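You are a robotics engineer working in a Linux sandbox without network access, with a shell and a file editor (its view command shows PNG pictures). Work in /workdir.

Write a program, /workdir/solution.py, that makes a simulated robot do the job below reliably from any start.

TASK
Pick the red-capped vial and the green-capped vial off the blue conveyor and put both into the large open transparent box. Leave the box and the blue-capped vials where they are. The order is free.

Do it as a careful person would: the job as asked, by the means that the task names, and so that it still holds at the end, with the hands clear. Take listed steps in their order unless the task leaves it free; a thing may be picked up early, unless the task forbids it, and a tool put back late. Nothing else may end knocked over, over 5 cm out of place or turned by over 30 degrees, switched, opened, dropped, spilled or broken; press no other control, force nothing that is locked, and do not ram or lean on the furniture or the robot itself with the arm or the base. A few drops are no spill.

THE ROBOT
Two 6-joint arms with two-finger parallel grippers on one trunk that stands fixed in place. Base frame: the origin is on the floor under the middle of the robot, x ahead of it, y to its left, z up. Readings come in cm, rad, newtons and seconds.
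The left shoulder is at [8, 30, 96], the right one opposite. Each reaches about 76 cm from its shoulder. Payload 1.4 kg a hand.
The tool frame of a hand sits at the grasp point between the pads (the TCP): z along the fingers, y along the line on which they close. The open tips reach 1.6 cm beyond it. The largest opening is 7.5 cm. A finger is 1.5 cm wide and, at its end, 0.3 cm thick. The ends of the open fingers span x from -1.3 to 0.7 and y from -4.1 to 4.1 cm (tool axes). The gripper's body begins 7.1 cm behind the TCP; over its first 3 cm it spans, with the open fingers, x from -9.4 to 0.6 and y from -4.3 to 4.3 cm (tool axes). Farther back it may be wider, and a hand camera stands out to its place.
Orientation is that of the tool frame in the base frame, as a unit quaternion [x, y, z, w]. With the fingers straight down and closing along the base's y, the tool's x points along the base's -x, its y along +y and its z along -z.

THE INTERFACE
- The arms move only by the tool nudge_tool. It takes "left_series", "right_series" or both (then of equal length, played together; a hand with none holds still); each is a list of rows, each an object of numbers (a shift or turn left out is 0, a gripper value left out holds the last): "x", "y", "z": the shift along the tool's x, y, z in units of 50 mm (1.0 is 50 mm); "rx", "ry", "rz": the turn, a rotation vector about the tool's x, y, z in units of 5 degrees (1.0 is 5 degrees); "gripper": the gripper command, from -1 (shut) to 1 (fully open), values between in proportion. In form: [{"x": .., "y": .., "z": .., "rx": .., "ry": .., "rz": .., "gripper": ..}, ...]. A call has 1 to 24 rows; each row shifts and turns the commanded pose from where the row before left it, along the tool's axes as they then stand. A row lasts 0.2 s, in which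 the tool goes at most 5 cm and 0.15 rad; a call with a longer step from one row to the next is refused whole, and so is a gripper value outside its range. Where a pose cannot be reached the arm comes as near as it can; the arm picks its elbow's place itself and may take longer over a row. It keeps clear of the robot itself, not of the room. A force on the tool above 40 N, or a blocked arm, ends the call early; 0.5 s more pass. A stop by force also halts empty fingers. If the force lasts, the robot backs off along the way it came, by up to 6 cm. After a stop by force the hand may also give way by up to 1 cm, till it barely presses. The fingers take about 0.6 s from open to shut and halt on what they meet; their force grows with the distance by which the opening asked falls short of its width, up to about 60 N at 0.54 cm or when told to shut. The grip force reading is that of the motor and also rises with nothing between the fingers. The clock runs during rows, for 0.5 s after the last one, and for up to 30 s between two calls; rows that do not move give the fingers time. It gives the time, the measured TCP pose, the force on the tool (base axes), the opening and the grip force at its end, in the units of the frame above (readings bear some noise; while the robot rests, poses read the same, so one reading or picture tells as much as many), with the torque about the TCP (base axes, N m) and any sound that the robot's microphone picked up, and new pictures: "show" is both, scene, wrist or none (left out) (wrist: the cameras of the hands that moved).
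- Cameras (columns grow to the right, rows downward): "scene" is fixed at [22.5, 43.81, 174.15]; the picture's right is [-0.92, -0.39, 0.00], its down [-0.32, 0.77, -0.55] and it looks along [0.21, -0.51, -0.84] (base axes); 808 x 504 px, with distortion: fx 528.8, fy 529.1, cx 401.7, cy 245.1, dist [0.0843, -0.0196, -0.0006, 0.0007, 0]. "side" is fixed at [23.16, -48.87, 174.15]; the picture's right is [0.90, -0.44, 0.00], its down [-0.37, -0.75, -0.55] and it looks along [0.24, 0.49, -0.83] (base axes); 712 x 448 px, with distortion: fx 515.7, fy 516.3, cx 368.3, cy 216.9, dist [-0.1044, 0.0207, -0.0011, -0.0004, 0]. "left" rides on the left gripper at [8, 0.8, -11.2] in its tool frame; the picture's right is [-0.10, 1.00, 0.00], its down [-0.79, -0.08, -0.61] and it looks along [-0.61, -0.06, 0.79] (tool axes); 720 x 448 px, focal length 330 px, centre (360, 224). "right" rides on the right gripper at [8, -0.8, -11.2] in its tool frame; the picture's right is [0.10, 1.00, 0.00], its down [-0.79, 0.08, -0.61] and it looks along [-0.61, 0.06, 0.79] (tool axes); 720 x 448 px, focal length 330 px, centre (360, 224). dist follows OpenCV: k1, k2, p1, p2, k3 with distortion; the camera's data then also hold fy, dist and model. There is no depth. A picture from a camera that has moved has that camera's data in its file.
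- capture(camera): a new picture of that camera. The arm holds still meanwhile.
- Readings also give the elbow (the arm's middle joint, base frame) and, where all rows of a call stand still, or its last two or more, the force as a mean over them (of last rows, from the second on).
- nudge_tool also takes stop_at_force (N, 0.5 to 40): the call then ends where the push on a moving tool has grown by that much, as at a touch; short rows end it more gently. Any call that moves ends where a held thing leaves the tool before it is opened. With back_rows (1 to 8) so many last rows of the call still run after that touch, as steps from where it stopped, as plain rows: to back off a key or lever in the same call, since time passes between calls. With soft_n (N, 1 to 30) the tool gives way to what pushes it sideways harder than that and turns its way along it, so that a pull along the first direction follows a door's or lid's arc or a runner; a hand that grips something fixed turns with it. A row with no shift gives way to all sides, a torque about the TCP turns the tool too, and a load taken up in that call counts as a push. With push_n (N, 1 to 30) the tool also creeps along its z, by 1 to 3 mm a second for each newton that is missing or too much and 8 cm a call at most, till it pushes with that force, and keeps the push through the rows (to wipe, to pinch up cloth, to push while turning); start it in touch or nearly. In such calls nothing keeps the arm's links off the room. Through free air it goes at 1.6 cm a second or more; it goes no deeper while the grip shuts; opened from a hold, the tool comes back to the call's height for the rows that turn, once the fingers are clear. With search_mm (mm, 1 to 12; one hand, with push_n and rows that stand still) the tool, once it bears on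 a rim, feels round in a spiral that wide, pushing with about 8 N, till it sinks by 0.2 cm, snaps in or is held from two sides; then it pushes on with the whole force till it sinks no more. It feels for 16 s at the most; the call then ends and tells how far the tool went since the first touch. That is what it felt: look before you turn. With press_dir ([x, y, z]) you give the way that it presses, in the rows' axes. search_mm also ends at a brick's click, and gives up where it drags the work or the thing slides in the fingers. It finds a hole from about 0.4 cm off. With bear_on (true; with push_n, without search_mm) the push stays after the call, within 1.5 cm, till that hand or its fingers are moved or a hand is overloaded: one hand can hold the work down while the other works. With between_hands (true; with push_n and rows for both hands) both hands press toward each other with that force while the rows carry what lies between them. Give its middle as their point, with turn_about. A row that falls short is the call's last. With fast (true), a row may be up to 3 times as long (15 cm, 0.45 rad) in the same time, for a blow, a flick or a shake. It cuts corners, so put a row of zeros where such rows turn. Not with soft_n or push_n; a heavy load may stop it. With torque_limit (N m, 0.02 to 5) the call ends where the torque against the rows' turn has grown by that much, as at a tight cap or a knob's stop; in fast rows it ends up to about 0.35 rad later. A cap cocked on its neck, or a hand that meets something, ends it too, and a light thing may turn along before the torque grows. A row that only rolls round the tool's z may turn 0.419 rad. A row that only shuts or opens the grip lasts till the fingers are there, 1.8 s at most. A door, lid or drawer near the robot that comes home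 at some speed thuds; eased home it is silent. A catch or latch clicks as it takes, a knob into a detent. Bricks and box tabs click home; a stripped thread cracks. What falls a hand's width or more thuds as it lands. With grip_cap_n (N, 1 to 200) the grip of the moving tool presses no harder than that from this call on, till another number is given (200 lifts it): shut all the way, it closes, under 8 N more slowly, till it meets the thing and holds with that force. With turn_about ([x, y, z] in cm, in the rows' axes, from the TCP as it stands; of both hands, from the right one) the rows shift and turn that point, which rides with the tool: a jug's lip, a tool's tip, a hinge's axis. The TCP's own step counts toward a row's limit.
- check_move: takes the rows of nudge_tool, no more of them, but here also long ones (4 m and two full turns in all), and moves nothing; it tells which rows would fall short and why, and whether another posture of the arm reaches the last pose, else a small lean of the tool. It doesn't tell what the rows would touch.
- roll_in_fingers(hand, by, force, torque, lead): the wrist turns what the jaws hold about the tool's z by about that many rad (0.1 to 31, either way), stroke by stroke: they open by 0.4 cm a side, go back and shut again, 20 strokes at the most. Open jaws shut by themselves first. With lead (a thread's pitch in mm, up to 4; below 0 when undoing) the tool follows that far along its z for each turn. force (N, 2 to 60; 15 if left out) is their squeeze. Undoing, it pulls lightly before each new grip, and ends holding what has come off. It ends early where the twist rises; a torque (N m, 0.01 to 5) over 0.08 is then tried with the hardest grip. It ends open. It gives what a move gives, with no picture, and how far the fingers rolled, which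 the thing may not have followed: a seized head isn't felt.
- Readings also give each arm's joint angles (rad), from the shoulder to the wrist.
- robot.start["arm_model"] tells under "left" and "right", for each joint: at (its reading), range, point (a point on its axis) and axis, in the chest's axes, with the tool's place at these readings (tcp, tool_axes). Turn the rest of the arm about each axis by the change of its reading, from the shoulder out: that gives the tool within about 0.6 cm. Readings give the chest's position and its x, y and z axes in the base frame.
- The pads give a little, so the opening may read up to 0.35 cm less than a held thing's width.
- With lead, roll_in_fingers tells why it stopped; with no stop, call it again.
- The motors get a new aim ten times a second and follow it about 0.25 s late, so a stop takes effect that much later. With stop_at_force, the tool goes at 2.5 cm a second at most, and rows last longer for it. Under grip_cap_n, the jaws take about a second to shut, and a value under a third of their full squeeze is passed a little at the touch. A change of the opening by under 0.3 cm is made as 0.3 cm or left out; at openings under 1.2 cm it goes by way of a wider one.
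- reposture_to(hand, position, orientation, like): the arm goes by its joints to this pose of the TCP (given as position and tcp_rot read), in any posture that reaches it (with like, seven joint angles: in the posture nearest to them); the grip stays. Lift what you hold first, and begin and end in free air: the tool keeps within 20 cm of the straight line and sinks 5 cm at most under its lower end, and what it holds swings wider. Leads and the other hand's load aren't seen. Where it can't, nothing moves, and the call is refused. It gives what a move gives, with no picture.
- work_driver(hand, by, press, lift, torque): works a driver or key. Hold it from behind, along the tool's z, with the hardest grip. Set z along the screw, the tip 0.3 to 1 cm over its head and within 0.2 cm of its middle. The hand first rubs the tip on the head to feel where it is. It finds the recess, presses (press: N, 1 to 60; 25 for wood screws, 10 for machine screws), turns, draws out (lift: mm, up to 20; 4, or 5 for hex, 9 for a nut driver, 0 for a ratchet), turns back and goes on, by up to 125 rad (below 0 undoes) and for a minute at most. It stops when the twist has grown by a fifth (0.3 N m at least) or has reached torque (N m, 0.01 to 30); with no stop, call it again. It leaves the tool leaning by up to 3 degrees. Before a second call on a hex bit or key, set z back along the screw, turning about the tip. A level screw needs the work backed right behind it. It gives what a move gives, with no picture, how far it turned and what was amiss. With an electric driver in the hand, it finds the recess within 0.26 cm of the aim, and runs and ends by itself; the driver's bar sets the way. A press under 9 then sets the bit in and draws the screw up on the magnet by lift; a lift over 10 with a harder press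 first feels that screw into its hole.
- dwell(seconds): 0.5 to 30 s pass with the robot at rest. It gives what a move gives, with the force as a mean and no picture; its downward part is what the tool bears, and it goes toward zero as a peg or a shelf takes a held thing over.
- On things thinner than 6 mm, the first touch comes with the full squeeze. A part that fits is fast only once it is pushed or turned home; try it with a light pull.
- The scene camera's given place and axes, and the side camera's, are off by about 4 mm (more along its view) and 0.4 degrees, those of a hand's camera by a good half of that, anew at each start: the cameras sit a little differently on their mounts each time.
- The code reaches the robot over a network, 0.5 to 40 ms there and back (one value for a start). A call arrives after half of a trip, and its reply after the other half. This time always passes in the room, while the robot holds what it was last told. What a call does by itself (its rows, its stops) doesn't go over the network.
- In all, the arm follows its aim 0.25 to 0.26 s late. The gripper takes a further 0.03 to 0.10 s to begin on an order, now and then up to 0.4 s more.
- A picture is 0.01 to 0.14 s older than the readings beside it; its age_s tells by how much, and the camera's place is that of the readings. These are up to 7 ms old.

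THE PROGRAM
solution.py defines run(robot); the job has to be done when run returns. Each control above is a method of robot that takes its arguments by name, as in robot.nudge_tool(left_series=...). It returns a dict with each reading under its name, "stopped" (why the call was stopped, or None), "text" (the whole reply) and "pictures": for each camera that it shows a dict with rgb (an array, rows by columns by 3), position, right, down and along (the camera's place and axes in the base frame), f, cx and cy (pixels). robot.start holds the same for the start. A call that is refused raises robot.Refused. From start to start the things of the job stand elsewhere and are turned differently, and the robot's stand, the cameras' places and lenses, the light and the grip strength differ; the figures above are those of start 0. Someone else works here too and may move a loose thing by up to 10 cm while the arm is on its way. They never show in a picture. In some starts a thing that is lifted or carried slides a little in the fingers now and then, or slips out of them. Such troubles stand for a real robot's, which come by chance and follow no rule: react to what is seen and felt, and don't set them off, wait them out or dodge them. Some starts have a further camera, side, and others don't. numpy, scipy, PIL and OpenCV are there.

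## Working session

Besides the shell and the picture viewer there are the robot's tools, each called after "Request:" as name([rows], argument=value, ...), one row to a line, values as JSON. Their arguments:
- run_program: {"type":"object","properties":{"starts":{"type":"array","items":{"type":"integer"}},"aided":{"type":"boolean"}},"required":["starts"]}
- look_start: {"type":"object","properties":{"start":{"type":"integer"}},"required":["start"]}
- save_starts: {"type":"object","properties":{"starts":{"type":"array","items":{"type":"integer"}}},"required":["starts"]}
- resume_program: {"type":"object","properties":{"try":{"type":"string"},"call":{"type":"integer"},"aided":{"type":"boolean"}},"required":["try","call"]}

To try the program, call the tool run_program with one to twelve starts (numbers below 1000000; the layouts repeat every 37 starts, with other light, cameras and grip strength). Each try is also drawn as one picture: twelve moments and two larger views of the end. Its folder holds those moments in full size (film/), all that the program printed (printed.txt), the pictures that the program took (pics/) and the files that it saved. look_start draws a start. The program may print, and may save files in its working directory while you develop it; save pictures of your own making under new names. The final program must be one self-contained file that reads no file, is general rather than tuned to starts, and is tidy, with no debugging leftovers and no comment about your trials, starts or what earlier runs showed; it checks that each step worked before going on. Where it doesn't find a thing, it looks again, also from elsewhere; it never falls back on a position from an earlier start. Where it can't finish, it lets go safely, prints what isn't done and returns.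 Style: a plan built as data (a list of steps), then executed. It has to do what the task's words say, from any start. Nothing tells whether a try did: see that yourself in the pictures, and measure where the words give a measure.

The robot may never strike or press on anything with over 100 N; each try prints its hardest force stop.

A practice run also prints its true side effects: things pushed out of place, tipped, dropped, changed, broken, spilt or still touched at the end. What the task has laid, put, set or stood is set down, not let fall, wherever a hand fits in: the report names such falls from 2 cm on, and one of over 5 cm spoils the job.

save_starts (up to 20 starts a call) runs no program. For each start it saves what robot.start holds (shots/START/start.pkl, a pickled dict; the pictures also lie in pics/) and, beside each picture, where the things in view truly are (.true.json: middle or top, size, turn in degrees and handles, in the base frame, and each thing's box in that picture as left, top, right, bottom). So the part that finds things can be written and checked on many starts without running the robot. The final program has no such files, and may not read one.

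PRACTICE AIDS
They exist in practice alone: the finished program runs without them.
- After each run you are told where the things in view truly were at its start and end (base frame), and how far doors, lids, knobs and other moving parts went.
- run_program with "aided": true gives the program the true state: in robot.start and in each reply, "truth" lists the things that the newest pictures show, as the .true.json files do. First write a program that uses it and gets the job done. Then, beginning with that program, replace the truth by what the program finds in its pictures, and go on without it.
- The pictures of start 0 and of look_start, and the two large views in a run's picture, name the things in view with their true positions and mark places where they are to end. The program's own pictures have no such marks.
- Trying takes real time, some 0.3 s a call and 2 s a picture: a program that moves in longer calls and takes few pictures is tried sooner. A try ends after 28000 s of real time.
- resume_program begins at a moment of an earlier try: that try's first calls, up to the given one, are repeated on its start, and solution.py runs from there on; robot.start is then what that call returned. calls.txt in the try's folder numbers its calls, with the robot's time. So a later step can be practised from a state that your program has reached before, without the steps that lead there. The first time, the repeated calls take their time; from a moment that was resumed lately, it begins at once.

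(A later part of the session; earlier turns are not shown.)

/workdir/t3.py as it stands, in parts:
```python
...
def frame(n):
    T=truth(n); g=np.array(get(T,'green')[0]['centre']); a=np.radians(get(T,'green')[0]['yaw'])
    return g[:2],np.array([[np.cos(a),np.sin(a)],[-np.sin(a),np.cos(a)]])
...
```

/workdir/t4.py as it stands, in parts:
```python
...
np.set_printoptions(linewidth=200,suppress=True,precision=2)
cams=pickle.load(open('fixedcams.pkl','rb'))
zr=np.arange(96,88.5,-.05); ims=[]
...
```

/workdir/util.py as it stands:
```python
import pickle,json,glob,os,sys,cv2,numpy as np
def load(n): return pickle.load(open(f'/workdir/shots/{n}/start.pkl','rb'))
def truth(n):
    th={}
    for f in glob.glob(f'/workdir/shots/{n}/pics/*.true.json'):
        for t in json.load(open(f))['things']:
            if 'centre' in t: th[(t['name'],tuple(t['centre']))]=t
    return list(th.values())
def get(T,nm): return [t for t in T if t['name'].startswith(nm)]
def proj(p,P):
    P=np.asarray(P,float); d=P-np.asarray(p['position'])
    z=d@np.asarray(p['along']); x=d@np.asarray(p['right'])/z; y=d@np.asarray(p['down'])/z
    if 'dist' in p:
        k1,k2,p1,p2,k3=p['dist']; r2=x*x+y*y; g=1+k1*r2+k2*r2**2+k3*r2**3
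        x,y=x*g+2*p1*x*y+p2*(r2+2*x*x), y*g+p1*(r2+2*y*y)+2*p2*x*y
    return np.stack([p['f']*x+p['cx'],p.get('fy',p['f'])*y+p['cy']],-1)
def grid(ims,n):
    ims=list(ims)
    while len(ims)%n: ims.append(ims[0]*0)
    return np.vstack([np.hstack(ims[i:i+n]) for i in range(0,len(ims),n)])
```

```bash
cd /workdir; mkdir -p src; cat > src/a_head.py <<'E'
"""Put the red-capped and the green-capped vial into the open transparent box.

The fixed cameras give a map of the belt: vials, box and rails. A hand finds its
own true pose in that map from the caps its camera sees. Grips and set-down places
are chosen for the room they leave round the fingers and the hand camera. The job
is a list of steps; each checks its result, and a setback leads to a new plan.
Lengths are in cm, angles in rad, places in the base frame.
"""

import copy
import itertools
from dataclasses import dataclass, replace

import cv2
import numpy as np
from scipy import ndimage
from scipy.optimize import least_squares, minimize
from scipy.spatial.transform import Rotation

COLOURS = ("red", "green")
SIDES = ("left", "right")
UP = np.array([0.0, 0.0, 1.0])

# The equipment.
BELT_Z = 89.5
RAIL_Z = 91.0                       # the highest of the conveyor's rails
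VIAL_RADIUS, VIAL_HEIGHT = 0.8, 3.8
CAP_RADIUS, CAP_HEIGHT = 0.75, 0.55
CAP_UP = VIAL_HEIGHT - CAP_HEIGHT / 2       # from a vial's foot to the middle of its cap
CAP_Z = BELT_Z + CAP_UP
BOX_HALF = np.array([8.0, 5.5])
BOX_WALL, BOX_FLOOR, BOX_HEIGHT = 0.5, 0.3, 5.5
BOX_EDGES = ((BOX_HALF - 0.15, BELT_Z + 5.43), (BOX_HALF - 0.2, BELT_Z + 0.15))   # its bright outlines
WORK_AREA = ((15.0, 105.0), (-75.0, 75.0))


class Setback(Exception):
    """A step did not have its intended result."""


def turn(vector):
    return Rotation.from_rotvec(vector).as_matrix()


def turn_between(start, end):
    """The rotation vector, in the axes of start, that leads from start to end."""
    return Rotation.from_matrix(start.T @ end).as_rotvec()


def unit(vectors):
    return vectors / np.linalg.norm(vectors, axis=-1, keepdims=True)


def at_height(xy, z):
    xy = np.asarray(xy, float)
    return np.concatenate([xy, np.full(xy.shape[:-1] + (1,), z)], axis=-1)


@dataclass(frozen=True)
class Frame:
    """A place and a direction on the belt's plane."""
    x: float
    y: float
    yaw: float

    @property
    def origin(self):
        return np.array([self.x, self.y])

    @property
    def axes(self):
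        c, s = np.cos(self.yaw), np.sin(self.yaw)
        return np.array([[c, s], [-s, c]])

    def local(self, points):
        return (np.asarray(points)[..., :2] - self.origin) @ self.axes.T

    def world(self, points):
        return np.asarray(points) @ self.axes + self.origin

E
cat > src/b_view.py <<'E'

# ---------------------------------------------------------------- pictures

class View:
    """A picture together with its camera."""

    def __init__(self, picture):
        self.rgb = picture["rgb"].astype(np.float32)
        self.place = np.array(picture["position"], float)
        self.axes = Rotation.from_matrix(np.c_[picture["right"], picture["down"], picture["along"]]).as_matrix()
        self.focal = np.array([picture["f"], picture.get("fy", picture["f"])], float)
        self.centre = np.array([picture["cx"], picture["cy"]], float)
        self.dist = np.array(picture.get("dist", np.zeros(5)), float)
        self._blobs = {}

    def corrected(self, error, pivot):
        """This view with its camera shifted by error[:3] and turned by error[3:] about pivot."""
        view, rotation = copy.copy(self), turn(error[3:])
        view.place = pivot + rotation @ (self.place - pivot) + error[:3]
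        view.axes = rotation @ self.axes
        return view

    def depth(self, points):
        return (points - self.place) @ self.axes[:, 2]

    def scale(self, points):
        """Pixels per cm at these points."""
        return self.focal[0] / np.maximum(self.depth(points), 1.0)

    def project(self, points):
        seen = (points - self.place) @ self.axes
        depth = np.maximum(seen[..., 2], 1e-3)
        x, y = seen[..., 0] / depth, seen[..., 1] / depth
        if self.dist.any():
            k1, k2, p1, p2, k3 = self.dist
            r2 = np.minimum(x * x + y * y, 1.5)
            gain = 1 + r2 * (k1 + r2 * (k2 + r2 * k3))
            x, y = (x * gain + 2 * p1 * x * y + p2 * (r2 + 2 * x * x),
                    y * gain + 2 * p2 * x * y + p1 * (r2 + 2 * y * y))
        return np.stack([x, y], axis=-1) * self.focal + self.centre

    def rays(self, pixels):
        flat = (np.reshape(pixels, (-1, 1, 2)) - self.centre) / self.focal
        if self.dist.any() and len(flat):
            flat = cv2.undistortPoints(flat, np.eye(3), self.dist)
        return unit(at_height(flat.reshape(np.shape(pixels)), 1.0) @ self.axes.T)

    def onto(self, pixels, z):
        """Where the rays of these pixels come down to the height z; far off if they never do."""
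        rays = self.rays(pixels)
        return self.place + rays * (abs(self.place[2] - z) / np.maximum(-rays[..., 2:], 1e-4))

    def sample(self, image, points):
        """The values of an image where these points appear; 0 outside it."""
        pixels = np.clip(self.project(points), -9, 9999).astype(np.float32)
        rows = pixels.reshape(-1, pixels.shape[-2], 2)
        return cv2.remap(image, rows, None, cv2.INTER_LINEAR).reshape(pixels.shape[:-1] + image.shape[2:])

    def belt_mask(self):
        red, green, blue = cv2.split(cv2.GaussianBlur(self.rgb, (0, 0), 1.0))
        return ((blue - green > 0.12 * blue + 4) & (blue > 1.15 * red) & (blue > 40)).astype(np.float32)

    def thin_lines(self, width):
        """How much each pixel stands out as part of a pale line up to so many pixels wide."""
        pale = np.log(cv2.GaussianBlur(self.rgb[..., 0], (0, 0), 0.5) + 30)
        size = int(width) // 2 * 2 + 3
        kernel = cv2.getStructuringElement(cv2.MORPH_ELLIPSE, (size, size))
        return np.tanh(cv2.morphologyEx(pale, cv2.MORPH_TOPHAT, kernel) / 0.25)

    def blobs(self, colour):
        """Patches of a cap's colour, as rows of column, row and area."""
        if colour not in self._blobs:
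            self._blobs[colour] = find_blobs(*cap_tint(self.rgb, colour))
        return self._blobs[colour]

    def cap_area(self, points, axis=UP):
        """The area in pixels that caps at these points cover."""
        towards = unit(points - self.place)
        steep = np.abs(towards @ axis)
        area = np.pi * CAP_RADIUS ** 2 * steep + 2 * CAP_RADIUS * CAP_HEIGHT * np.sqrt(1 - steep ** 2)
        return area * self.scale(points) ** 2 / np.maximum(towards @ self.axes[:, 2], 0.1)


def cap_tint(rgb, colour):
    """How strongly each pixel has a cap's colour, and the least strength that counts."""
    red, green, blue = cv2.split(cv2.GaussianBlur(rgb, (0, 0), 0.8))
    if colour == "red":
        return (red - np.maximum(green, blue)) / (red + 30), 0.12
    if colour == "green":
        return np.minimum(green - red, 1.1 * green - blue) / (green + 30), 0.11
    tint = np.minimum(green - red, 2 * (blue - green)) / (blue + 40)
    surroundings = cv2.medianBlur(np.clip(tint * 600, 25, 255).astype(np.uint8), 51) / 600
    return (tint - surroundings).astype(np.float32), 0.05


def find_blobs(tint, least):
    labels, _ = ndimage.label(tint > least)
    found = []
    for index, window in enumerate(ndimage.find_objects(labels), 1):
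        patch = np.where(labels[window] == index, tint[window], 0)
        if patch.size > 12000 or patch.max() < 1.6 * least:
            continue
        cores, count = ndimage.label(ndimage.binary_fill_holes(patch > 0.42 * patch.max()))
        for core in range(1, count + 1):
            rows, columns = np.nonzero(cores == core)
            if len(rows) >= 8:
                found.append((columns.mean() + window[1].start, rows.mean() + window[0].start, len(rows)))
    return np.array(found, float).reshape(-1, 3)


def caps_on_belt(view, colour, z=CAP_Z):
    """The places of cap-sized patches of a colour with belt around them, taken to be at the height z."""
    blobs = view.blobs(colour)
    points = view.onto(blobs[:, :2], z)
    size = blobs[:, 2] / view.cap_area(points)
    keep = (size > 0.4) & (size < 2.2) & (np.linalg.norm(points[:, :2], axis=1) < 125)
    points = points[keep]
    if not len(points):
        return points
    angles = np.linspace(0, 2 * np.pi, 24, endpoint=False)
    rings = np.concatenate([r * np.c_[np.cos(angles), np.sin(angles)] for r in (2.0, 4.0, 6.0)])
    around = view.sample(view.belt_mask(), at_height(points[:, None, :2] + rings, BELT_Z))
    return points[around.mean(axis=1) > 0.15]


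def align(view, pivot, marks, colours, guess, spread):
    """Correct a camera's pose so that the known caps (marks) fall on the caps in its picture.

    guess and spread are the mean and covariance of the pose error known so far.
    Gives both anew, and how many caps were matched.
    """
    names = sorted(set(colours))
    blobs = np.concatenate([view.blobs(name) for name in names])
    blob_colours = np.concatenate([[name] * len(view.blobs(name)) for name in names])
    first = view.corrected(guess, pivot)
    size = blobs[:, 2] / first.cap_area(marks)[:, None]
    allowed = (np.array(colours)[:, None] == blob_colours) & (size > 0.45) & (size < 1.7)
    allowed &= (first.depth(marks) > 4)[:, None]
    if not allowed.any():
        return guess, spread, 0
    scale = first.scale(marks)
    noise = np.hypot(0.4, 0.07 * scale)
    worth = np.where(np.array(colours) == "blue", 3.0, 6.0)
    whiten = np.linalg.inv(np.linalg.cholesky(spread))

    def pixels(error):
        return view.corrected(error, pivot).project(marks)

    def match(error, within):
        gaps = np.linalg.norm(pixels(error)[:, None] - blobs[:, :2], axis=2) / (within * scale[:, None])
        gaps[~allowed] = 9
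        nearest, gap = gaps.argmin(axis=1), gaps.min(axis=1)
        used = np.nonzero((gap < 1) & (gaps.argmin(axis=0)[nearest] == np.arange(len(marks))))[0]
        score = worth[used] @ (1 - gap[used] ** 2) - 0.5 * np.sum((whiten @ (error - guess)) ** 2)
        return used, nearest[used], score

    def misfit(error, used, nearest):
        return np.r_[((pixels(error)[used] - blobs[nearest, :2]) / noise[used, None]).ravel(), whiten @ (error - guess)]

    start = pixels(guess)
    slopes = np.stack([(pixels(guess + 1e-4 * step) - start) / 1e-4 for step in np.eye(6)], axis=-1)
    trials = [guess]
    for mark, blob in zip(*np.nonzero(allowed)):
        slope, gap = slopes[mark], blobs[blob, :2] - start[mark]
        weight = np.linalg.inv(slope @ spread @ slope.T + noise[mark] ** 2 * np.eye(2))
        if gap @ weight @ gap < 14:
            trials.append(guess + spread @ slope.T @ weight @ gap)
    trials.sort(key=lambda error: -match(error, 1.2)[2])

    best, best_score = (guess, spread, 0), 0.0
    for error in trials[:10]:
        fit = None
        for within in (1.2, 0.7, 0.4, 0.3):
            used, nearest, _ = match(error, within)
            if len(used):
                fit = least_squares(misfit, error, args=(used, nearest), loss="soft_l1", f_scale=1.5)
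                error = fit.x
        used, _, score = match(error, 0.3)
        if fit is not None and score > best_score:
            best, best_score = (error, np.linalg.inv(fit.jac.T @ fit.jac), len(used)), score
    return best


def plane_grid(step):
    (x0, x1), (y0, y1) = WORK_AREA
    return np.stack(np.meshgrid(np.arange(x0, x1, step), np.arange(y0, y1, step), indexing="ij"), axis=-1)


def best_overlay(layers, grid, yaws):
    """The frame in which weighted points agree best with maps over the grid.

    layers is a list of (map, points, weights). Gives the frame and its score.
    """
    step = grid[1, 0, 0] - grid[0, 0, 0]
    reach = int(max(np.linalg.norm(points, axis=1).max() for _, points, _ in layers) / step) + 2
    best, best_score = None, -np.inf
    for yaw in yaws:
        total = 0
        for values, points, weights in layers:
            kernel = np.zeros((2 * reach + 1,) * 2, np.float32)
            cells = np.rint(Frame(0, 0, yaw).world(points) / step).astype(int) + reach
            np.add.at(kernel, tuple(cells.T), weights)
            total = total + cv2.filter2D(values, -1, kernel, borderType=cv2.BORDER_CONSTANT)
        if total.max() > best_score:
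            best, best_score = Frame(*grid.reshape(-1, 2)[total.argmax()], yaw), total.max()
    return best, best_score


def polish(score, frame):
    """The frame near the given one where score is highest, and that score."""
    start = np.array([frame.x, frame.y, frame.yaw])
    simplex = start + np.vstack([np.zeros(3), np.diag([0.25, 0.25, 0.025])])
    fit = minimize(lambda v: -score(Frame(*v)), start, method="Nelder-Mead",
                   options={"initial_simplex": simplex, "xatol": 0.003, "fatol": 1e-4})
    return Frame(*fit.x), -fit.fun


def box_outline(half, aside=0.7):
    """Points on a rectangle, weighted up, and to either side of it, weighted down."""
    points, weights = [], []
    for axis, sign in itertools.product((0, 1), (1, -1)):
        along = np.arange(-half[1 - axis] + 0.6, half[1 - axis] - 0.5, 0.25)
        for offset, weight in ((0, 1.0), (aside, -0.5), (-aside, -0.5)):
            line = np.c_[np.full(len(along), sign * (half[axis] + offset)), along]
            points.append(line[:, ::-1] if axis else line)
            weights.append(np.full(len(along), weight))
    weights = np.concatenate(weights)
    return np.concatenate(points), weights / weights.clip(0).sum() / len(BOX_EDGES)


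def find_box(views):
    """The box's frame, and how much of its outline shows there (0 to 1 for each view)."""
    outlines = [box_outline(half) for half, _ in BOX_EDGES]
    lines = [view.thin_lines(0.45 * view.focal[0] / max(view.place[2] - BELT_Z, 16)) for view in views]
    grid = plane_grid(0.25)
    layers = []
    for (_, z), outline in zip(BOX_EDGES, outlines):
        values = sum(view.sample(image, at_height(grid, z)) for view, image in zip(views, lines))
        layers.append((cv2.GaussianBlur(values, (0, 0), 0.7), *outline))

    def score(frame):
        return sum(view.sample(image, at_height(frame.world(points), z)) @ weights
                   for view, image in zip(views, lines) for (_, z), (points, weights) in zip(BOX_EDGES, outlines))

    return polish(score, best_overlay(layers, grid, np.arange(0, np.pi, 0.05))[0])

E
cat > e1.py <<'E'
import time
from util import *
exec(open('src/a_head.py').read()+open('src/b_view.py').read())
from t3 import frame
np.set_printoptions(linewidth=200,suppress=True,precision=2)
BL=np.load('blues.npy'); BL=BL[BL[:,0]>5]
bad=0;E=[];S=[]
for n in [int(a) for a in sys.argv[1:]] or range(37):
    s=load(n);T=truth(n); g,A=frame(n%37); bl=BL@A+g
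    for cn in ['scene','side']:
        if cn not in s['pictures']: continue
        v=View(s['pictures'][cn]); t0=time.time()
        C={c:caps_on_belt(v,c)[:,:2] for c in ['red','green','blue']}
        tr={c:np.array(get(T,c)[0]['centre'][:2]) for c in ['red','green','transparent']}
        D=C['blue'][:,None]-bl; d=np.linalg.norm(D,axis=2); m=d.min(1)<1.6
        off=np.median(D[np.arange(len(D)),d.argmin(1)][m],0); d=np.linalg.norm(D-off,axis=2)
        fp=C['blue'][d.min(1)>.5]; fp=(fp-off-g)@A.T; fp=fp[(fp[:,0]<30)&(fp[:,1]>-20)]
        b,sc=find_box([v]); dy=(np.degrees(b.yaw)-get(T,'transparent')[0]['yaw']+90)%180-90
        eb=np.linalg.norm(b.origin-off-tr['transparent']); E.append((eb,abs(dy))); S.append(sc)
        er={c:np.linalg.norm(C[c]-off-tr[c],axis=1) for c in ['red','green']}
        if eb>.25 or abs(dy)>1.5 or len(fp) or any(len(e)!=1 or e[0]>.25 for e in er.values()) or sc<.25:
            print(n,cn,er,'blue',(d.min(0)<.5).sum(),'fp',fp.round(1).tolist(),'box %.2f %.1f sc %.2f t %.1f'%(eb,dy,sc,time.time()-t0))
print(np.median(E,0),np.percentile(S,[0,10,50,100]))
E
python3 e1.py
```

```text
0 scene {'red': array([0.08]), 'green': array([0.21])} blue 32 fp [[-0.2, -0.4]] box 0.04 0.1 sc 0.46 t 3.0
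0 side {'red': array([0.06]), 'green': array([0.15])} blue 33 fp [[0.4, 0.1]] box 0.05 -0.2 sc 0.93 t 2.7
1 scene {'red': array([0.29]), 'green': array([0.18])} blue 31 fp [[0.2, -0.2]] box 0.21 0.6 sc 0.80 t 2.9
1 side {'red': array([0.04]), 'green': array([0.1])} blue 23 fp [[-0.0, -0.6], [22.0, -1.3], [10.9, 36.4], [19.3, 36.3]] box 21.66 -86.8 sc 0.16 t 2.8
2 scene {'red': array([0.16]), 'green': array([0.22])} blue 26 fp [[8.7, 34.5]] box 0.13 -0.5 sc 0.54 t 1.9
2 side {'red': array([0.17]), 'green': array([0.18])} blue 25 fp [[17.6, 12.0]] box 0.14 -0.3 sc 0.60 t 2.9
3 scene {'red': array([0.2]), 'green': array([0.21])} blue 27 fp [[-0.1, -0.2]] box 0.12 -0.6 sc 0.67 t 3.0
3 side {'red': array([0.17]), 'green': array([0.11])} blue 22 fp [[-0.2, 0.1]] box 0.06 -0.9 sc 0.77 t 2.7
4 scene {'red': array([0.05]), 'green': array([0.07])} blue 26 fp [[0.0, -0.6], [22.0, -1.4]] box 0.03 0.0 sc 0.42 t 2.7
5 scene {'red': array([0.38]), 'green': array([0.17])} blue 35 fp [[3.9, 32.0], [0.3, -0.1], [-6.4, -7.9]] box 0.17 0.3 sc 0.60 t 2.7
5 side {'red': array([0.18]), 'green': array([0.22])} blue 23 fp [[7.3, 29.0], [-3.7, 0.9]] box 0.14 -0.4 sc 0.72 t 2.7
6 scene {'red': array([0.2]), 'green': array([0.24])} blue 30 fp [[-0.2, -0.1]] box 0.09 -0.2 sc 0.52 t 2.7
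6 side {'red': array([0.29]), 'green': array([0.25])} blue 30 fp [[0.3, 0.0]] box 0.15 0.2 sc 0.79 t 2.6
7 scene {'red': array([0.12]), 'green': array([0.11])} blue 26 fp [[13.2, -1.0], [22.1, -1.4], [17.6, 12.1]] box 0.12 -0.1 sc 0.41 t 2.7
7 side {'red': array([0.08]), 'green': array([0.19])} blue 29 fp [[-5.9, 26.2]] box 0.11 -0.3 sc 0.87 t 2.7
8 scene {'red': array([0.14]), 'green': array([0.41])} blue 29 fp [] box 0.36 0.3 sc 0.87 t 2.6
8 side {'red': array([0.08]), 'green': array([0.14])} blue 26 fp [[-0.7, -0.3], [0.9, 32.5]] box 0.09 0.2 sc 0.70 t 2.6
9 side {'red': array([0.26]), 'green': array([0.19])} blue 20 fp [] box 0.15 -0.0 sc 0.69 t 2.6
10 scene {'red': array([0.11]), 'green': array([0.13])} blue 23 fp [[2.1, 31.9], [9.2, 31.9], [13.4, 31.7], [20.5, 31.8]] box 0.03 -0.3 sc 0.78 t 2.0
10 side {'red': array([0.18]), 'green': array([0.06])} blue 23 fp [[10.6, 27.9], [5.0, 27.8], [17.6, 12.0]] box 0.12 -0.0 sc 0.82 t 2.0
11 scene {'red': array([0.16]), 'green': array([0.09])} blue 26 fp [[7.0, 28.4]] box 0.13 0.0 sc 0.79 t 2.2
12 scene {'red': array([0.3]), 'green': array([0.5])} blue 26 fp [[16.4, 29.0], [-4.4, 29.4]] box 0.26 -0.1 sc 0.74 t 2.1
12 side {'red': array([0.13]), 'green': array([0.13])} blue 28 fp [[-0.0, -0.3], [11.8, 32.0]] box 0.09 0.0 sc 0.55 t 1.9
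13 scene {'red': array([0.12]), 'green': array([0.17])} blue 16 fp [[-3.5, 25.8], [-0.1, -0.2]] box 0.04 0.5 sc 0.89 t 2.9
13 side {'red': array([86.88,  0.2 ]), 'green': array([0.16])} blue 34 fp [] box 0.11 0.3 sc 0.63 t 2.7
14 scene {'red': array([0.26]), 'green': array([0.2])} blue 30 fp [[9.5, 32.7]] box 0.17 -0.0 sc 0.42 t 3.0
16 scene {'red': array([0.13]), 'green': array([0.2])} blue 26 fp [[1.6, 34.1]] box 0.19 -3.3 sc 0.21 t 3.0
16 side {'red': array([0.14]), 'green': array([0.24])} blue 28 fp [[-5.7, 25.9]] box 0.15 -0.5 sc 0.86 t 2.4
17 scene {'red': array([0.17]), 'green': array([0.31])} blue 26 fp [[-43.8, -18.0], [7.6, 33.0]] box 36.46 1.7 sc 0.20 t 3.0
17 side {'red': array([78.4 ,  0.27]), 'green': array([0.11])} blue 34 fp [] box 0.20 -0.5 sc 0.80 t 2.8
18 scene {'red': array([0.23]), 'green': array([0.21])} blue 34 fp [[0.8, 0.4]] box 0.21 -0.1 sc 0.61 t 3.0
19 scene {'red': array([0.07]), 'green': array([0.07])} blue 13 fp [[12.5, 3.7]] box 0.02 -0.5 sc 0.79 t 2.9
20 side {'red': array([0.13]), 'green': array([0.09])} blue 27 fp [[-4.0, 27.4]] box 0.06 0.4 sc 0.36 t 2.7
21 scene {'red': array([0.23]), 'green': array([0.19])} blue 23 fp [[-5.2, 7.0], [8.2, 32.5]] box 0.13 -1.0 sc 0.77 t 2.7
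22 scene {'red': array([0.28]), 'green': array([0.28])} blue 27 fp [[21.5, 27.9]] box 0.24 0.2 sc 0.88 t 2.8
23 scene {'red': array([0.15]), 'green': array([ 0.12, 27.63])} blue 17 fp [[-2.6, -0.2]] box 0.09 0.4 sc 0.87 t 3.1
23 side {'red': array([0.24]), 'green': array([0.17])} blue 19 fp [[0.0, -0.8], [22.1, -1.3]] box 0.24 -0.5 sc 0.46 t 3.2
24 side {'red': array([0.12]), 'green': array([0.05])} blue 27 fp [[5.6, 28.5]] box 0.09 -0.2 sc 0.80 t 3.0
25 scene {'red': array([0.09]), 'green': array([0.06])} blue 34 fp [[0.3, 0.0]] box 0.09 -0.2 sc 0.68 t 2.8
25 side {'red': array([0.14]), 'green': array([0.18])} blue 28 fp [[-0.2, -0.4]] box 0.06 0.1 sc 0.83 t 2.9
26 scene {'red': array([0.13]), 'green': array([0.06])} blue 29 fp [[0.4, -0.2], [15.3, 33.3]] box 0.09 -0.5 sc 0.35 t 2.9
26 side {'red': array([77.48,  0.12]), 'green': array([0.04])} blue 34 fp [[0.3, -0.1]] box 0.06 0.3 sc 0.67 t 2.9
27 scene {'red': array([0.2]), 'green': array([0.23])} blue 27 fp [[14.7, 32.8], [8.9, 35.5]] box 0.22 0.3 sc 0.31 t 2.9
27 side {'red': array([72.97,  0.08]), 'green': array([0.16])} blue 35 fp [[0.6, 0.5]] box 0.09 -0.2 sc 0.78 t 2.2
28 scene {'red': array([0.09]), 'green': array([0.29])} blue 27 fp [[22.0, -1.2], [17.5, 12.2], [15.1, 32.9]] box 33.98 -7.1 sc 0.23 t 2.7
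28 side {'red': array([73.58,  0.02]), 'green': array([0.04])} blue 34 fp [] box 0.00 -0.5 sc 0.42 t 2.8
29 scene {'red': array([0.13]), 'green': array([0.2])} blue 28 fp [[6.6, 29.3], [-6.0, 27.0]] box 0.21 0.2 sc 0.88 t 3.1
29 side {'red': array([0.06]), 'green': array([0.21])} blue 29 fp [[-0.0, -0.4], [22.1, -1.4]] box 0.11 0.1 sc 0.62 t 3.0
30 scene {'red': array([0.16]), 'green': array([0.24])} blue 26 fp [[-0.1, -0.1]] box 0.16 -0.5 sc 0.37 t 3.0
30 side {'red': array([0.12]), 'green': array([0.16])} blue 32 fp [[13.5, 33.0], [5.3, 33.1], [0.4, -0.1], [-3.9, 32.8]] box 0.12 -0.2 sc 0.77 t 3.1
31 scene {'red': array([0.1]), 'green': array([0.12])} blue 16 fp [[7.3, 32.2], [20.0, 32.1]] box 0.02 0.1 sc 0.87 t 3.1
31 side {'red': array([0.2]), 'green': array([0.35])} blue 34 fp [[0.1, -0.2]] box 0.30 -0.1 sc 0.77 t 2.7
32 scene {'red': array([0.04]), 'green': array([ 0.07, 27.59])} blue 32 fp [] box 0.06 0.1 sc 0.84 t 3.4
32 side {'red': array([0.12]), 'green': array([0.14])} blue 22 fp [[-0.7, -0.5], [22.1, -1.5], [23.1, 36.6]] box 0.11 0.4 sc 0.48 t 3.6
33 scene {'red': array([0.44]), 'green': array([0.37])} blue 25 fp [[16.4, 28.8], [4.8, 29.4], [-2.2, 29.0], [-4.7, 26.6]] box 0.19 -0.1 sc 0.70 t 3.5
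33 side {'red': array([0.09]), 'green': array([0.04])} blue 25 fp [[-0.0, -0.7], [22.1, -1.5]] box 0.09 0.1 sc 0.77 t 3.4
34 scene {'red': array([0.31]), 'green': array([0.39])} blue 16 fp [[-2.2, 27.1]] box 0.21 0.1 sc 0.84 t 3.5
34 side {'red': array([77.07,  0.21]), 'green': array([0.15])} blue 34 fp [[-6.4, -0.3]] box 0.19 -0.7 sc 0.63 t 3.2
35 side {'red': array([0.04]), 'green': array([0.05])} blue 24 fp [[-0.0, -0.3], [13.1, -1.2]] box 0.08 0.5 sc 0.37 t 3.0
36 scene {'red': array([0.41]), 'green': array([0.16])} blue 26 fp [[-0.8, -0.4], [18.8, 36.1]] box 0.20 -0.1 sc 0.46 t 3.2
36 side {'red': array([0.18]), 'green': array([0.11])} blue 32 fp [[0.3, -0.5]] box 0.07 0.1 sc 0.64 t 3.0
[0.12 0.25] [0.16 0.37 0.7  0.93]
```

```bash
cd /workdir; cat > t7.py <<'E'
from util import *; from vis0 import *; from t3 import frame
cams=pickle.load(open('fixedcams.pkl','rb'))
u,v=np.meshgrid(np.arange(-15,50,.1),np.arange(40,-35,-.1)); ims=[]
for z in [90.3]:
    S=[]
    for n,c in cams:
        g,A=frame(n); px=c.proj(np.dstack([np.dstack([u,v])@A+g,u*0+z])).astype(np.float32); im=cv2.remap(c.rgb.astype(np.float32),px[...,0],px[...,1],cv2.INTER_LINEAR,borderValue=(np.nan,)*3); S.append(im)
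    im=np.nan_to_num(np.nanmedian(S,0)).astype(np.uint8)[...,::-1].copy()
    for x in range(-15,50,5): cv2.line(im,((x+15)*10,0),((x+15)*10,10),(0,255,255)); cv2.putText(im,str(x),((x+15)*10,24),0,.4,(0,255,255))
    for x in range(-35,40,5): cv2.line(im,(0,(40-x)*10),(10,(40-x)*10),(0,255,255)); cv2.putText(im,str(x),(12,(40-x)*10),0,.4,(0,255,255))
    ims.append(im)
    prof=im[:,250:500].mean(1); vv=v[:,0]; gr=np.linalg.norm(np.gradient(prof,axis=0),axis=1)
    print([(round(vv[i],1),round(gr[i])) for i in range(1,len(gr)-1) if gr[i]>3 and gr[i]>=gr[i-1] and gr[i]>=gr[i+1]])
exec(open('src/a_head.py').read()+open('src/b_view.py').read())
o=[]
for n,cn in [(1,'side'),(16,'scene'),(17,'scene'),(28,'scene')]:
    V=View(load(n)['pictures'][cn]); b=get(truth(n),'transparent')[0]; c=V.project(np.array(b['centre'])); k=14/V.scale(np.array(b['centre']))
    M=np.array([[k,0,187-c[0]*k],[0,k,187-c[1]*k]]); 
    o.append(cv2.cvtColor(cv2.warpAffine((V.thin_lines(3)*255).astype(np.uint8),M,(375,375)),cv2.COLOR_GRAY2BGR))
cv2.imwrite('v/a.png',np.hstack([ims[0],grid(o,2)]))
E
python3 t7.py 2>&1 | grep -v -i warn
```

```text
[(np.float64(39.2), 4), (np.float64(38.5), 21), (np.float64(37.7), 14), (np.float64(37.5), 22), (np.float64(33.5), 4), (np.float64(33.1), 5), (np.float64(32.8), 5), (np.float64(32.4), 3), (np.float64(32.1), 5), (np.float64(31.4), 3), (np.float64(30.9), 26), (np.float64(30.3), 4), (np.float64(29.9), 38), (np.float64(29.4), 6), (np.float64(28.9), 4), (np.float64(2.8), 3), (np.float64(-25.3), 12), (np.float64(-25.9), 49), (np.float64(-26.9), 25), (np.float64(-28.3), 11), (np.float64(-28.6), 10), (np.float64(-29.3), 5)]
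```

View /workdir/v/a.png

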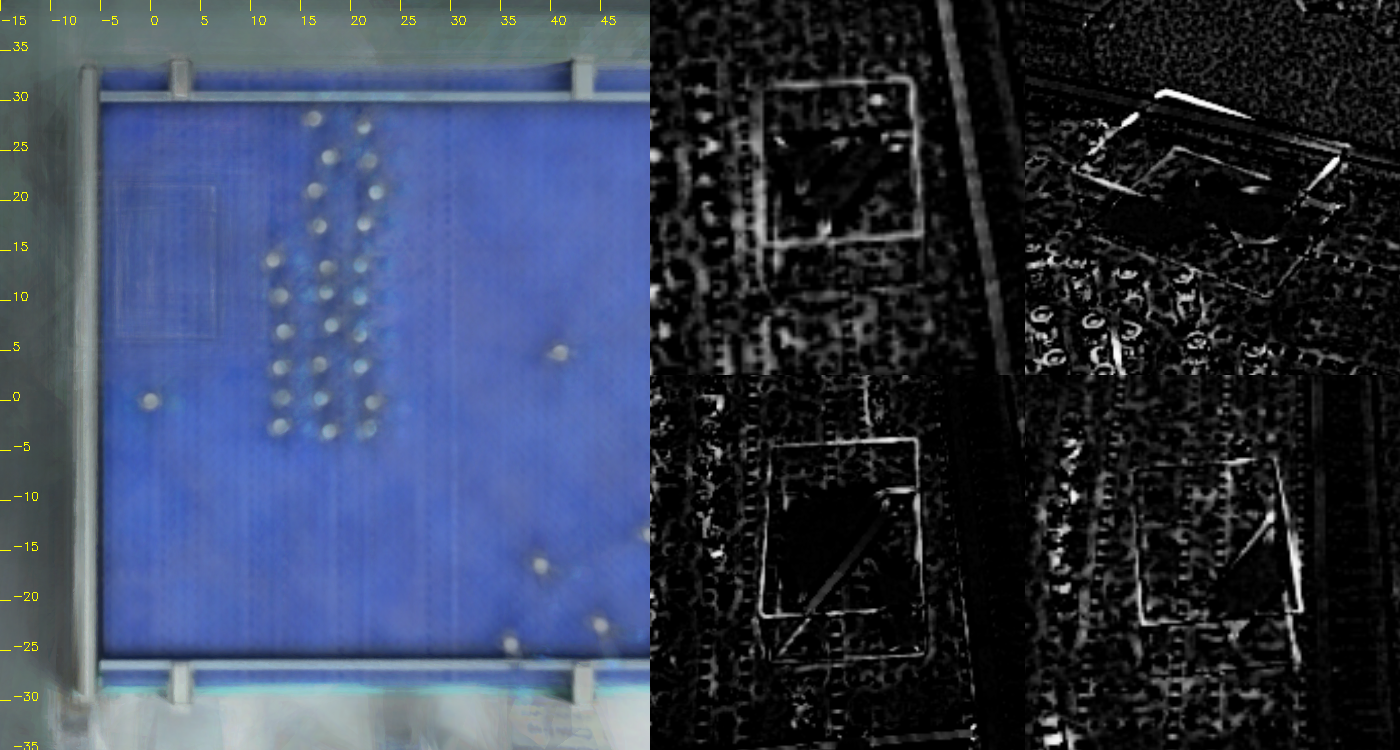

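```bash
cd /workdir; python3 - <<'E'
s=open('src/a_head.py').read()
s=s.replace('''RAIL_Z = 91.0                       # the highest of the conveyor's rails
''','''BELT_HALF = 31.0
# Rails as (u from, u to, |v| from, |v| to, top); u runs along the belt from its end, v across it.
END_RAIL = (-1.7, 0.0, 0.0, 32.0, 90.95)
GUIDE = (0.0, 150.0, 27.9, 28.9, 90.3)
BRACKETS = ((7.3, 9.3, 27.9, 32.3, 90.85), (47.3, 49.3, 27.9, 32.3, 90.85))
''')
open('src/a_head.py','w').write(s)
s=open('src/b_view.py').read()
a=s.index('    def belt_mask'); b=s.index('    def blobs')
s=s[:a]+'''    @cached_property
    def blueness(self):
        red, green, blue = cv2.split(cv2.GaussianBlur(self.rgb, (0, 0), 0.6))
        return np.clip((blue - np.maximum(red, green)) / (blue + 30), 0, 0.4) / 0.4

    @cached_property
    def pale_lines(self):
        """How much each pixel stands out as part of a thin line that is paler than the belt."""
        red, _, blue = cv2.split(np.log(cv2.GaussianBlur(self.rgb, (0, 0), 0.6) + 30))
        size = 2 * int(0.22 * self.focal[0] / max(self.place[2] - BELT_Z, 16)) + 3
        kernel = cv2.getStructuringElement(cv2.MORPH_ELLIPSE, (size, size))
        return np.tanh(cv2.morphologyEx(red - KB * blue, cv2.MORPH_TOPHAT, kernel) / KS)

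'''+s[b:]
a=s.index('def find_box')
s=s[:a]+'''def find_box(views, conveyor):
    """The box's frame, and how much of its outline shows there (0 to 1 for each view)."""
    outlines = [(z, *box_outline(half)) for half, z in BOX_EDGES]
    grid = plane_grid(0.25)
    layers = []
    for z, points, weights in outlines:
        values = sum(view.sample(view.pale_lines, at_height(grid, z)) for view in views)
        layers.append((cv2.GaussianBlur(values, (0, 0), 0.7), points, weights))

    def score(frame):
        return sum(view.sample(view.pale_lines, at_height(frame.world(points), z)) @ weights
                   for view in views for z, points, weights in outlines)

    fits = on_belt(conveyor, grid, -BOX_HALF[1] + 1)
    return polish(score, best_overlay(layers, grid, np.arange(0, np.pi, 0.05), fits))


def on_belt(conveyor, points, margin):
    u, v = np.moveaxis(conveyor.local(points), -1, 0)
    return (u > -margin) & (np.abs(v) < BELT_HALF + margin)


def belt_border(across_end, across_side):
    """Weighted points on lines along the belt's end and sides, given as (offset, weight) for each."""
    v, u = np.arange(-27.0, 27.1), np.arange(1.0, 46.0)
    lines = [(np.c_[np.full(len(v), offset), v], weight) for offset, weight in across_end]
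    lines += [(np.c_[u, np.full(len(u), sign * offset)], weight) for offset, weight in across_side for sign in (1, -1)]
    return (np.concatenate([line for line, _ in lines]),
            np.concatenate([np.full(len(line), weight / len(line)) for line, weight in lines]))


def find_conveyor(views):
    """The frame at the middle of the belt's end, its x along the belt, and how well the rails show there."""
    grid = plane_grid(1.0)
    blue = sum(np.minimum(view.sample(view.blueness, at_height(grid, BELT_Z)), 0.5) for view in views)
    area = belt_border([(1, 1), (3, 1), (8, 1), (-2, -1), (-4, -1), (-9, -1)],
                       [(30, 1), (26, 1), (21, 1), (33, -1), (35, -1), (40, -1)])
    rough = best_overlay([(blue, *area)], grid, np.arange(0, 2 * np.pi, 0.05))
    rails = [(END_RAIL[4], *belt_border([(0.3, 0.5), (1.6, 0.5), (-0.3, -0.5), (-1.4, -0.5)], [])),
             (GUIDE[4], *belt_border([], [(27.5, 0.5), (28.15, -0.5), (28.65, -0.5), (29.3, 0.5)]))]

    def score(frame):
        return sum(view.sample(view.blueness, at_height(frame.world(points), z)) @ weights
                   for view in views for z, points, weights in rails)

    shifts = np.arange(-2.0, 2.1, 0.4)
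    nearby = [Frame(*rough.world(shift), rough.yaw + yaw)
              for shift in itertools.product(shifts, shifts) for yaw in np.arange(-0.06, 0.061, 0.015)]
    return polish(score, max(nearby, key=score))

'''
s=s.replace('''def best_overlay(layers, grid, yaws):
    """The frame in which weighted points agree best with maps over the grid.

    layers is a list of (map, points, weights). Gives the frame and its score.
    """''','''def best_overlay(layers, grid, yaws, allowed=True):
    """The frame in which weighted points agree best with maps over the grid.

    layers is a list of (map, points, weights); allowed marks the cells where its origin may lie.
    """''').replace('''        if total.max() > best_score:''','''        total = np.where(allowed, total, -np.inf)
        if total.max() > best_score:''').replace('''    return best, best_score


def polish''','''    return best


def polish''')
a=s.index('def caps_on_belt'); b=s.index('def align')
s=s[:a]+'''def caps_on_belt(view, colour, conveyor, z=CAP_Z):
    """The places of the cap-sized patches of a colour over the belt, taken to be at the height z."""
    blobs = view.blobs(colour)
    points = view.onto(blobs[:, :2], z)
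    size = blobs[:, 2] / view.cap_area(points)
    return points[(size > 0.4) & (size < 2.2) & on_belt(conveyor, points, 1.0) & (np.hypot(*points.T[:2]) < 125)]


'''+s[b:]
s=s.replace('''    tint = np.minimum(green - red, 2 * (blue - green)) / (blue + 40)
    surroundings = cv2.medianBlur(np.clip(tint * 600, 25, 255).astype(np.uint8), 51) / 600
    return (tint - surroundings).astype(np.float32), 0.05''','''    tint = np.minimum(green - red, 2 * (blue - green)) / (0.5 * blue + 130)
    surroundings = cv2.medianBlur(np.clip(tint * 600, 25, 255).astype(np.uint8), 51) / 600
    return (tint - surroundings).astype(np.float32), 0.055''')
open('src/b_view.py','w').write(s)
s=open('src/a_head.py').read()
s=s.replace("from dataclasses import dataclass, replace\n","from dataclasses import dataclass, replace\nfrom functools import cached_property\n")
open('src/a_head.py','w').write(s)
E
cat > e2.py <<'E'
import time
from util import *
exec(open('src/a_head.py').read()+open('src/b_view.py').read())
from t3 import frame
np.set_printoptions(linewidth=200,suppress=True,precision=2)
BL=np.load('blues.npy'); BL=BL[BL[:,0]>5]
E=[];S=[];K={}
for n in [int(a) for a in sys.argv[1:]] or range(37):
    s=load(n);T=truth(n); g,A=frame(n%37); bl=BL@A+g
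    for cn in ['scene','side']:
        if cn not in s['pictures']: continue
        v=View(s['pictures'][cn]); t0=time.time(); cv,sc=find_conveyor([v]); K[n,cn]=cv.x,cv.y,cv.yaw
        C={c:caps_on_belt(v,c,cv)[:,:2] for c in ['red','green','blue']}
        D=C['blue'][:,None]-bl; d=np.linalg.norm(D,axis=2); m=d.min(1)<1.6
        off=np.median(D[np.arange(len(D)),d.argmin(1)][m],0); d=np.linalg.norm(D-off,axis=2)
        fp=C['blue'][d.min(1)>.5]; fp=(fp-off-g)@A.T; fp=fp[(fp[:,0]<30)&(np.linalg.norm(fp,axis=1)>1.2)]
        r=np.array(get(T,'red')[0]['centre'][:2])
        e=cv.local(C['red'][np.linalg.norm(C['red']-r,axis=1).argmin()])-((r-g)@A.T+[5.3,-2]) if len(C['red']) else np.array([9,9])
        dy=(np.degrees(cv.yaw-np.arctan2(A[0,1],A[0,0]))+180)%360-180
        E.append([*e,dy]); S.append(sc)
        if np.abs(e).max()>.35 or abs(dy)>1 or len(fp) or len(C['red'])!=1 or len(C['green'])!=1:
            print(n,cn,len(C['red']),len(C['green']),'blue',(d.min(0)<.5).sum(),'fp',fp.round(1).tolist(),'conv',e,'%.1f sc %.2f t %.1f'%(dy,sc,time.time()-t0))
print(np.median(E,0),np.median(np.abs(E),0),np.percentile(S,[0,10,50,100])); pickle.dump(K,open('conv.pkl','wb'))
E
python3 e2.py
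```

```text
0 scene 1 1 blue 32 fp [] conv [-0.74  0.15] -0.2 sc 1.55 t 1.5
0 side 1 1 blue 34 fp [[-3.4, -27.4]] conv [ 0.  -0.1] -0.2 sc 1.84 t 1.3
1 scene 1 1 blue 31 fp [[-4.3, -26.1]] conv [0.09 0.07] 0.3 sc 1.72 t 1.3
1 side 1 1 blue 24 fp [[13.2, -1.0], [22.0, -1.4], [17.6, 12.2]] conv [-0.3  -0.11] -0.1 sc 1.09 t 1.1
2 scene 1 1 blue 26 fp [[1.1, -24.6], [11.5, -24.7]] conv [0.01 0.15] -0.3 sc 1.02 t 1.0
2 side 1 1 blue 27 fp [[17.6, 12.1]] conv [-0.1  -0.02] -0.0 sc 0.81 t 1.2
3 scene 1 1 blue 27 fp [[-0.7, -24.4]] conv [-0.14 -0.24] -0.0 sc 1.53 t 1.3
3 side 1 1 blue 22 fp [[9.6, -27.2]] conv [ -5.49 -58.34] 165.9 sc 0.97 t 1.1
4 scene 1 1 blue 28 fp [[13.2, -1.1], [22.1, -1.6], [17.6, 12.0]] conv [-0.23  0.06] 0.2 sc 0.89 t 1.2
4 side 1 1 blue 24 fp [[0.2, -27.4], [19.1, 31.5], [10.6, -27.4]] conv [-0.05  0.09] 0.1 sc 1.37 t 1.4
5 scene 1 1 blue 35 fp [[-3.7, -0.1], [-6.4, -7.9], [-4.0, -27.6]] conv [0.01 0.08] 0.4 sc 1.58 t 1.3
5 side 1 1 blue 23 fp [] conv [ -3.15 -42.27] -90.4 sc 0.58 t 1.4
6 scene 1 1 blue 30 fp [[-2.4, -23.8], [18.3, -24.0], [24.5, -24.3]] conv [  2.62 -50.72] -90.2 sc 0.80 t 1.4
6 side 1 1 blue 30 fp [[10.1, -28.5], [-2.7, -28.5]] conv [0.2  0.28] 0.1 sc 1.57 t 1.4
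7 scene 1 1 blue 29 fp [[22.1, -1.4], [17.6, 12.2]] conv [-0.43  0.02] -0.2 sc 0.85 t 1.5
7 side 1 1 blue 29 fp [[-4.1, 28.8], [-4.1, 24.2]] conv [0.36 0.04] -0.0 sc 1.50 t 1.5
8 scene 1 1 blue 29 fp [] conv [ 0.55 -0.03] 0.5 sc 1.36 t 1.6
8 side 1 1 blue 26 fp [[1.0, -25.7], [14.4, -25.6]] conv [ -5.47 -50.94] -173.1 sc 0.97 t 1.4
9 scene 1 1 blue 27 fp [] conv [ -5.81 -57.49] -90.2 sc 0.49 t 1.5
9 side 1 1 blue 20 fp [] conv [ -6.24 -51.37] -90.1 sc 0.67 t 1.3
10 scene 1 1 blue 23 fp [[3.6, 31.8], [20.6, 31.8]] conv [0.09 0.02] 0.0 sc 1.02 t 1.3
10 side 1 1 blue 25 fp [[5.0, 27.9]] conv [ -9.86 -40.97] -90.0 sc 0.78 t 1.2
11 scene 1 1 blue 26 fp [[7.0, 28.4]] conv [ -5.86 -47.43] -90.0 sc 0.54 t 1.2
11 side 1 1 blue 20 fp [[1.1, -26.0], [12.8, -26.0]] conv [-0.11 -0.05] 0.0 sc 1.33 t 1.3
12 scene 1 1 blue 26 fp [[16.4, 28.8], [-4.3, 29.5]] conv [ -5.45 -40.49] -89.9 sc 0.74 t 1.3
12 side 1 1 blue 27 fp [] conv [  3.4 -41.8] -134.5 sc 0.75 t 1.3
13 scene 1 1 blue 16 fp [[0.4, -26.7]] conv [-0.02 -0.  ] 0.5 sc 1.48 t 1.4
13 side 2 1 blue 34 fp [[-4.2, -27.5]] conv [0.01 0.03] 0.4 sc 1.84 t 1.3
14 scene 1 1 blue 30 fp [[-2.6, -23.7], [8.8, -23.7]] conv [-0.43 -0.19] 0.1 sc 1.11 t 1.5
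14 side 1 1 blue 20 fp [] conv [  3.9  -52.15] -90.1 sc 0.72 t 1.2
15 scene 1 1 blue 32 fp [[-4.1, -27.8]] conv [ 0.14 -0.06] -0.1 sc 1.94 t 1.4
15 side 1 1 blue 27 fp [] conv [ -4.12 -30.62] -90.8 sc 0.70 t 1.2
16 scene 1 1 blue 26 fp [[1.3, -24.0]] conv [ 32.41 -52.58] -162.0 sc 0.57 t 1.3
17 scene 1 1 blue 26 fp [[15.9, -24.7], [23.8, -24.8]] conv [-0.14  0.72] -0.3 sc 0.91 t 1.3
17 side 2 1 blue 33 fp [[-3.8, -27.1]] conv [ 0.3  -0.05] -0.1 sc 1.97 t 1.4
18 scene 1 1 blue 34 fp [[-4.1, -27.4]] conv [ 0.02 -0.22] -0.3 sc 1.78 t 1.4
18 side 1 1 blue 27 fp [] conv [ -0.71 -49.5 ] -89.8 sc 0.54 t 1.3
19 scene 1 1 blue 13 fp [[12.6, 3.6]] conv [ 0.06 -0.09] 0.0 sc 1.15 t 1.2
19 side 1 1 blue 30 fp [] conv [0.36 0.03] 0.1 sc 1.39 t 1.1
20 scene 1 1 blue 26 fp [[1.4, -24.6]] conv [-0.18 -0.15] 0.3 sc 1.10 t 1.4
20 side 1 1 blue 27 fp [] conv [-12.79 -50.27] -88.4 sc 0.49 t 1.2
21 scene 1 1 blue 22 fp [[-46.5, -25.8], [-37.1, -26.0], [0.7, -26.2], [1.5, 32.2]] conv [  4.15 -51.4 ] 178.5 sc 1.37 t 1.3
21 side 1 1 blue 27 fp [] conv [ -6.36 -49.1 ] -89.7 sc 0.64 t 1.4
22 scene 1 1 blue 26 fp [] conv [ 40.27 -42.17] -179.8 sc 0.28 t 1.2
22 side 1 1 blue 28 fp [[0.6, -26.3]] conv [-0.42  0.02] -0.1 sc 1.58 t 1.2
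23 scene 1 2 blue 17 fp [[1.7, 31.0], [20.6, 31.3]] conv [-0.01 -0.01] 0.6 sc 1.18 t 1.1
23 side 1 1 blue 21 fp [[22.0, -1.4], [17.6, 12.0]] conv [-0.57 -0.49] -0.6 sc 0.84 t 0.9
24 scene 1 1 blue 25 fp [[0.9, -24.2]] conv [ 0.05 -0.16] 0.1 sc 1.12 t 1.2
24 side 1 1 blue 27 fp [] conv [ -3.29 -49.53] -88.9 sc 0.50 t 0.8
25 scene 1 1 blue 34 fp [[-4.1, -28.3]] conv [ 0.06 -0.05] -0.2 sc 1.79 t 0.8
25 side 1 1 blue 28 fp [[-0.8, -24.9]] conv [-0.1  -0.14] 0.4 sc 1.69 t 0.9
26 scene 1 1 blue 31 fp [[9.1, -24.4], [16.1, -24.4], [23.7, 32.4]] conv [-0.2  0.1] -0.2 sc 1.39 t 1.6
26 side 2 1 blue 34 fp [[-4.2, -27.3]] conv [ 0.05 -0.07] 0.2 sc 1.73 t 1.3
27 scene 1 1 blue 27 fp [] conv [-0.25  0.78] 0.3 sc 0.81 t 1.3
27 side 2 1 blue 35 fp [[-3.9, -28.0]] conv [0.11 0.02] -0.1 sc 1.83 t 1.2
28 scene 1 1 blue 32 fp [] conv [-0.44 -0.06] -0.4 sc 0.99 t 1.5
28 side 2 1 blue 34 fp [[-4.5, -27.3]] conv [ 0.14 -0.01] 0.1 sc 1.40 t 1.4
29 scene 1 1 blue 28 fp [] conv [ -6.85 -44.2 ] -90.1 sc 0.59 t 1.4
29 side 1 1 blue 29 fp [[22.1, -1.4], [17.6, 12.1]] conv [-0.23  0.01] -0.0 sc 1.27 t 1.0
30 scene 1 1 blue 27 fp [[8.0, -24.3], [11.7, -24.4], [21.9, -1.4]] conv [-0.75  0.02] -0.7 sc 1.43 t 1.0
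30 side 1 1 blue 32 fp [[-4.2, -26.4]] conv [0.1  0.04] 0.0 sc 1.68 t 1.1
31 scene 1 1 blue 16 fp [[0.3, -27.3], [7.6, -27.3]] conv [ 0.1  -0.11] 0.2 sc 1.34 t 1.3
31 side 1 1 blue 31 fp [[-4.6, -26.9]] conv [0.3  0.13] -0.1 sc 1.50 t 1.4
32 scene 1 2 blue 32 fp [[-4.1, -26.7]] conv [ 0.05 -0.05] -0.1 sc 2.02 t 1.4
32 side 1 1 blue 22 fp [[13.2, -1.1], [22.1, -1.5], [17.6, 12.0]] conv [-0.23  0.08] -0.0 sc 1.08 t 1.2
33 scene 1 1 blue 26 fp [] conv [  3.85 -47.98] -90.0 sc 0.73 t 0.9
33 side 1 1 blue 27 fp [[-0.3, -23.6]] conv [-0.04  0.21] 0.3 sc 1.01 t 1.2
34 scene 1 1 blue 17 fp [[19.0, 29.7], [-2.3, 6.3], [24.1, 29.8], [-2.3, -1.0]] conv [0.09 0.06] -0.0 sc 1.33 t 1.2
34 side 2 1 blue 34 fp [[-4.6, -27.5]] conv [0.19 0.1 ] -0.2 sc 1.62 t 1.3
35 scene 1 1 blue 31 fp [[-5.3, -26.9]] conv [0.01 0.1 ] -0.3 sc 1.56 t 1.4
35 side 1 1 blue 26 fp [[22.1, -1.5], [17.5, 12.1]] conv [-0.29  0.04] 0.1 sc 1.14 t 1.4
36 scene 1 1 blue 27 fp [] conv [-0.63  0.72] -0.4 sc 0.91 t 1.1
36 side 1 1 blue 32 fp [[-4.2, -28.0]] conv [0.13 0.16] 0.2 sc 1.62 t 1.2
[-0.03 -0.05 -0.09] [0.24 0.12 0.28] [0.28 0.58 1.14 2.02]
```

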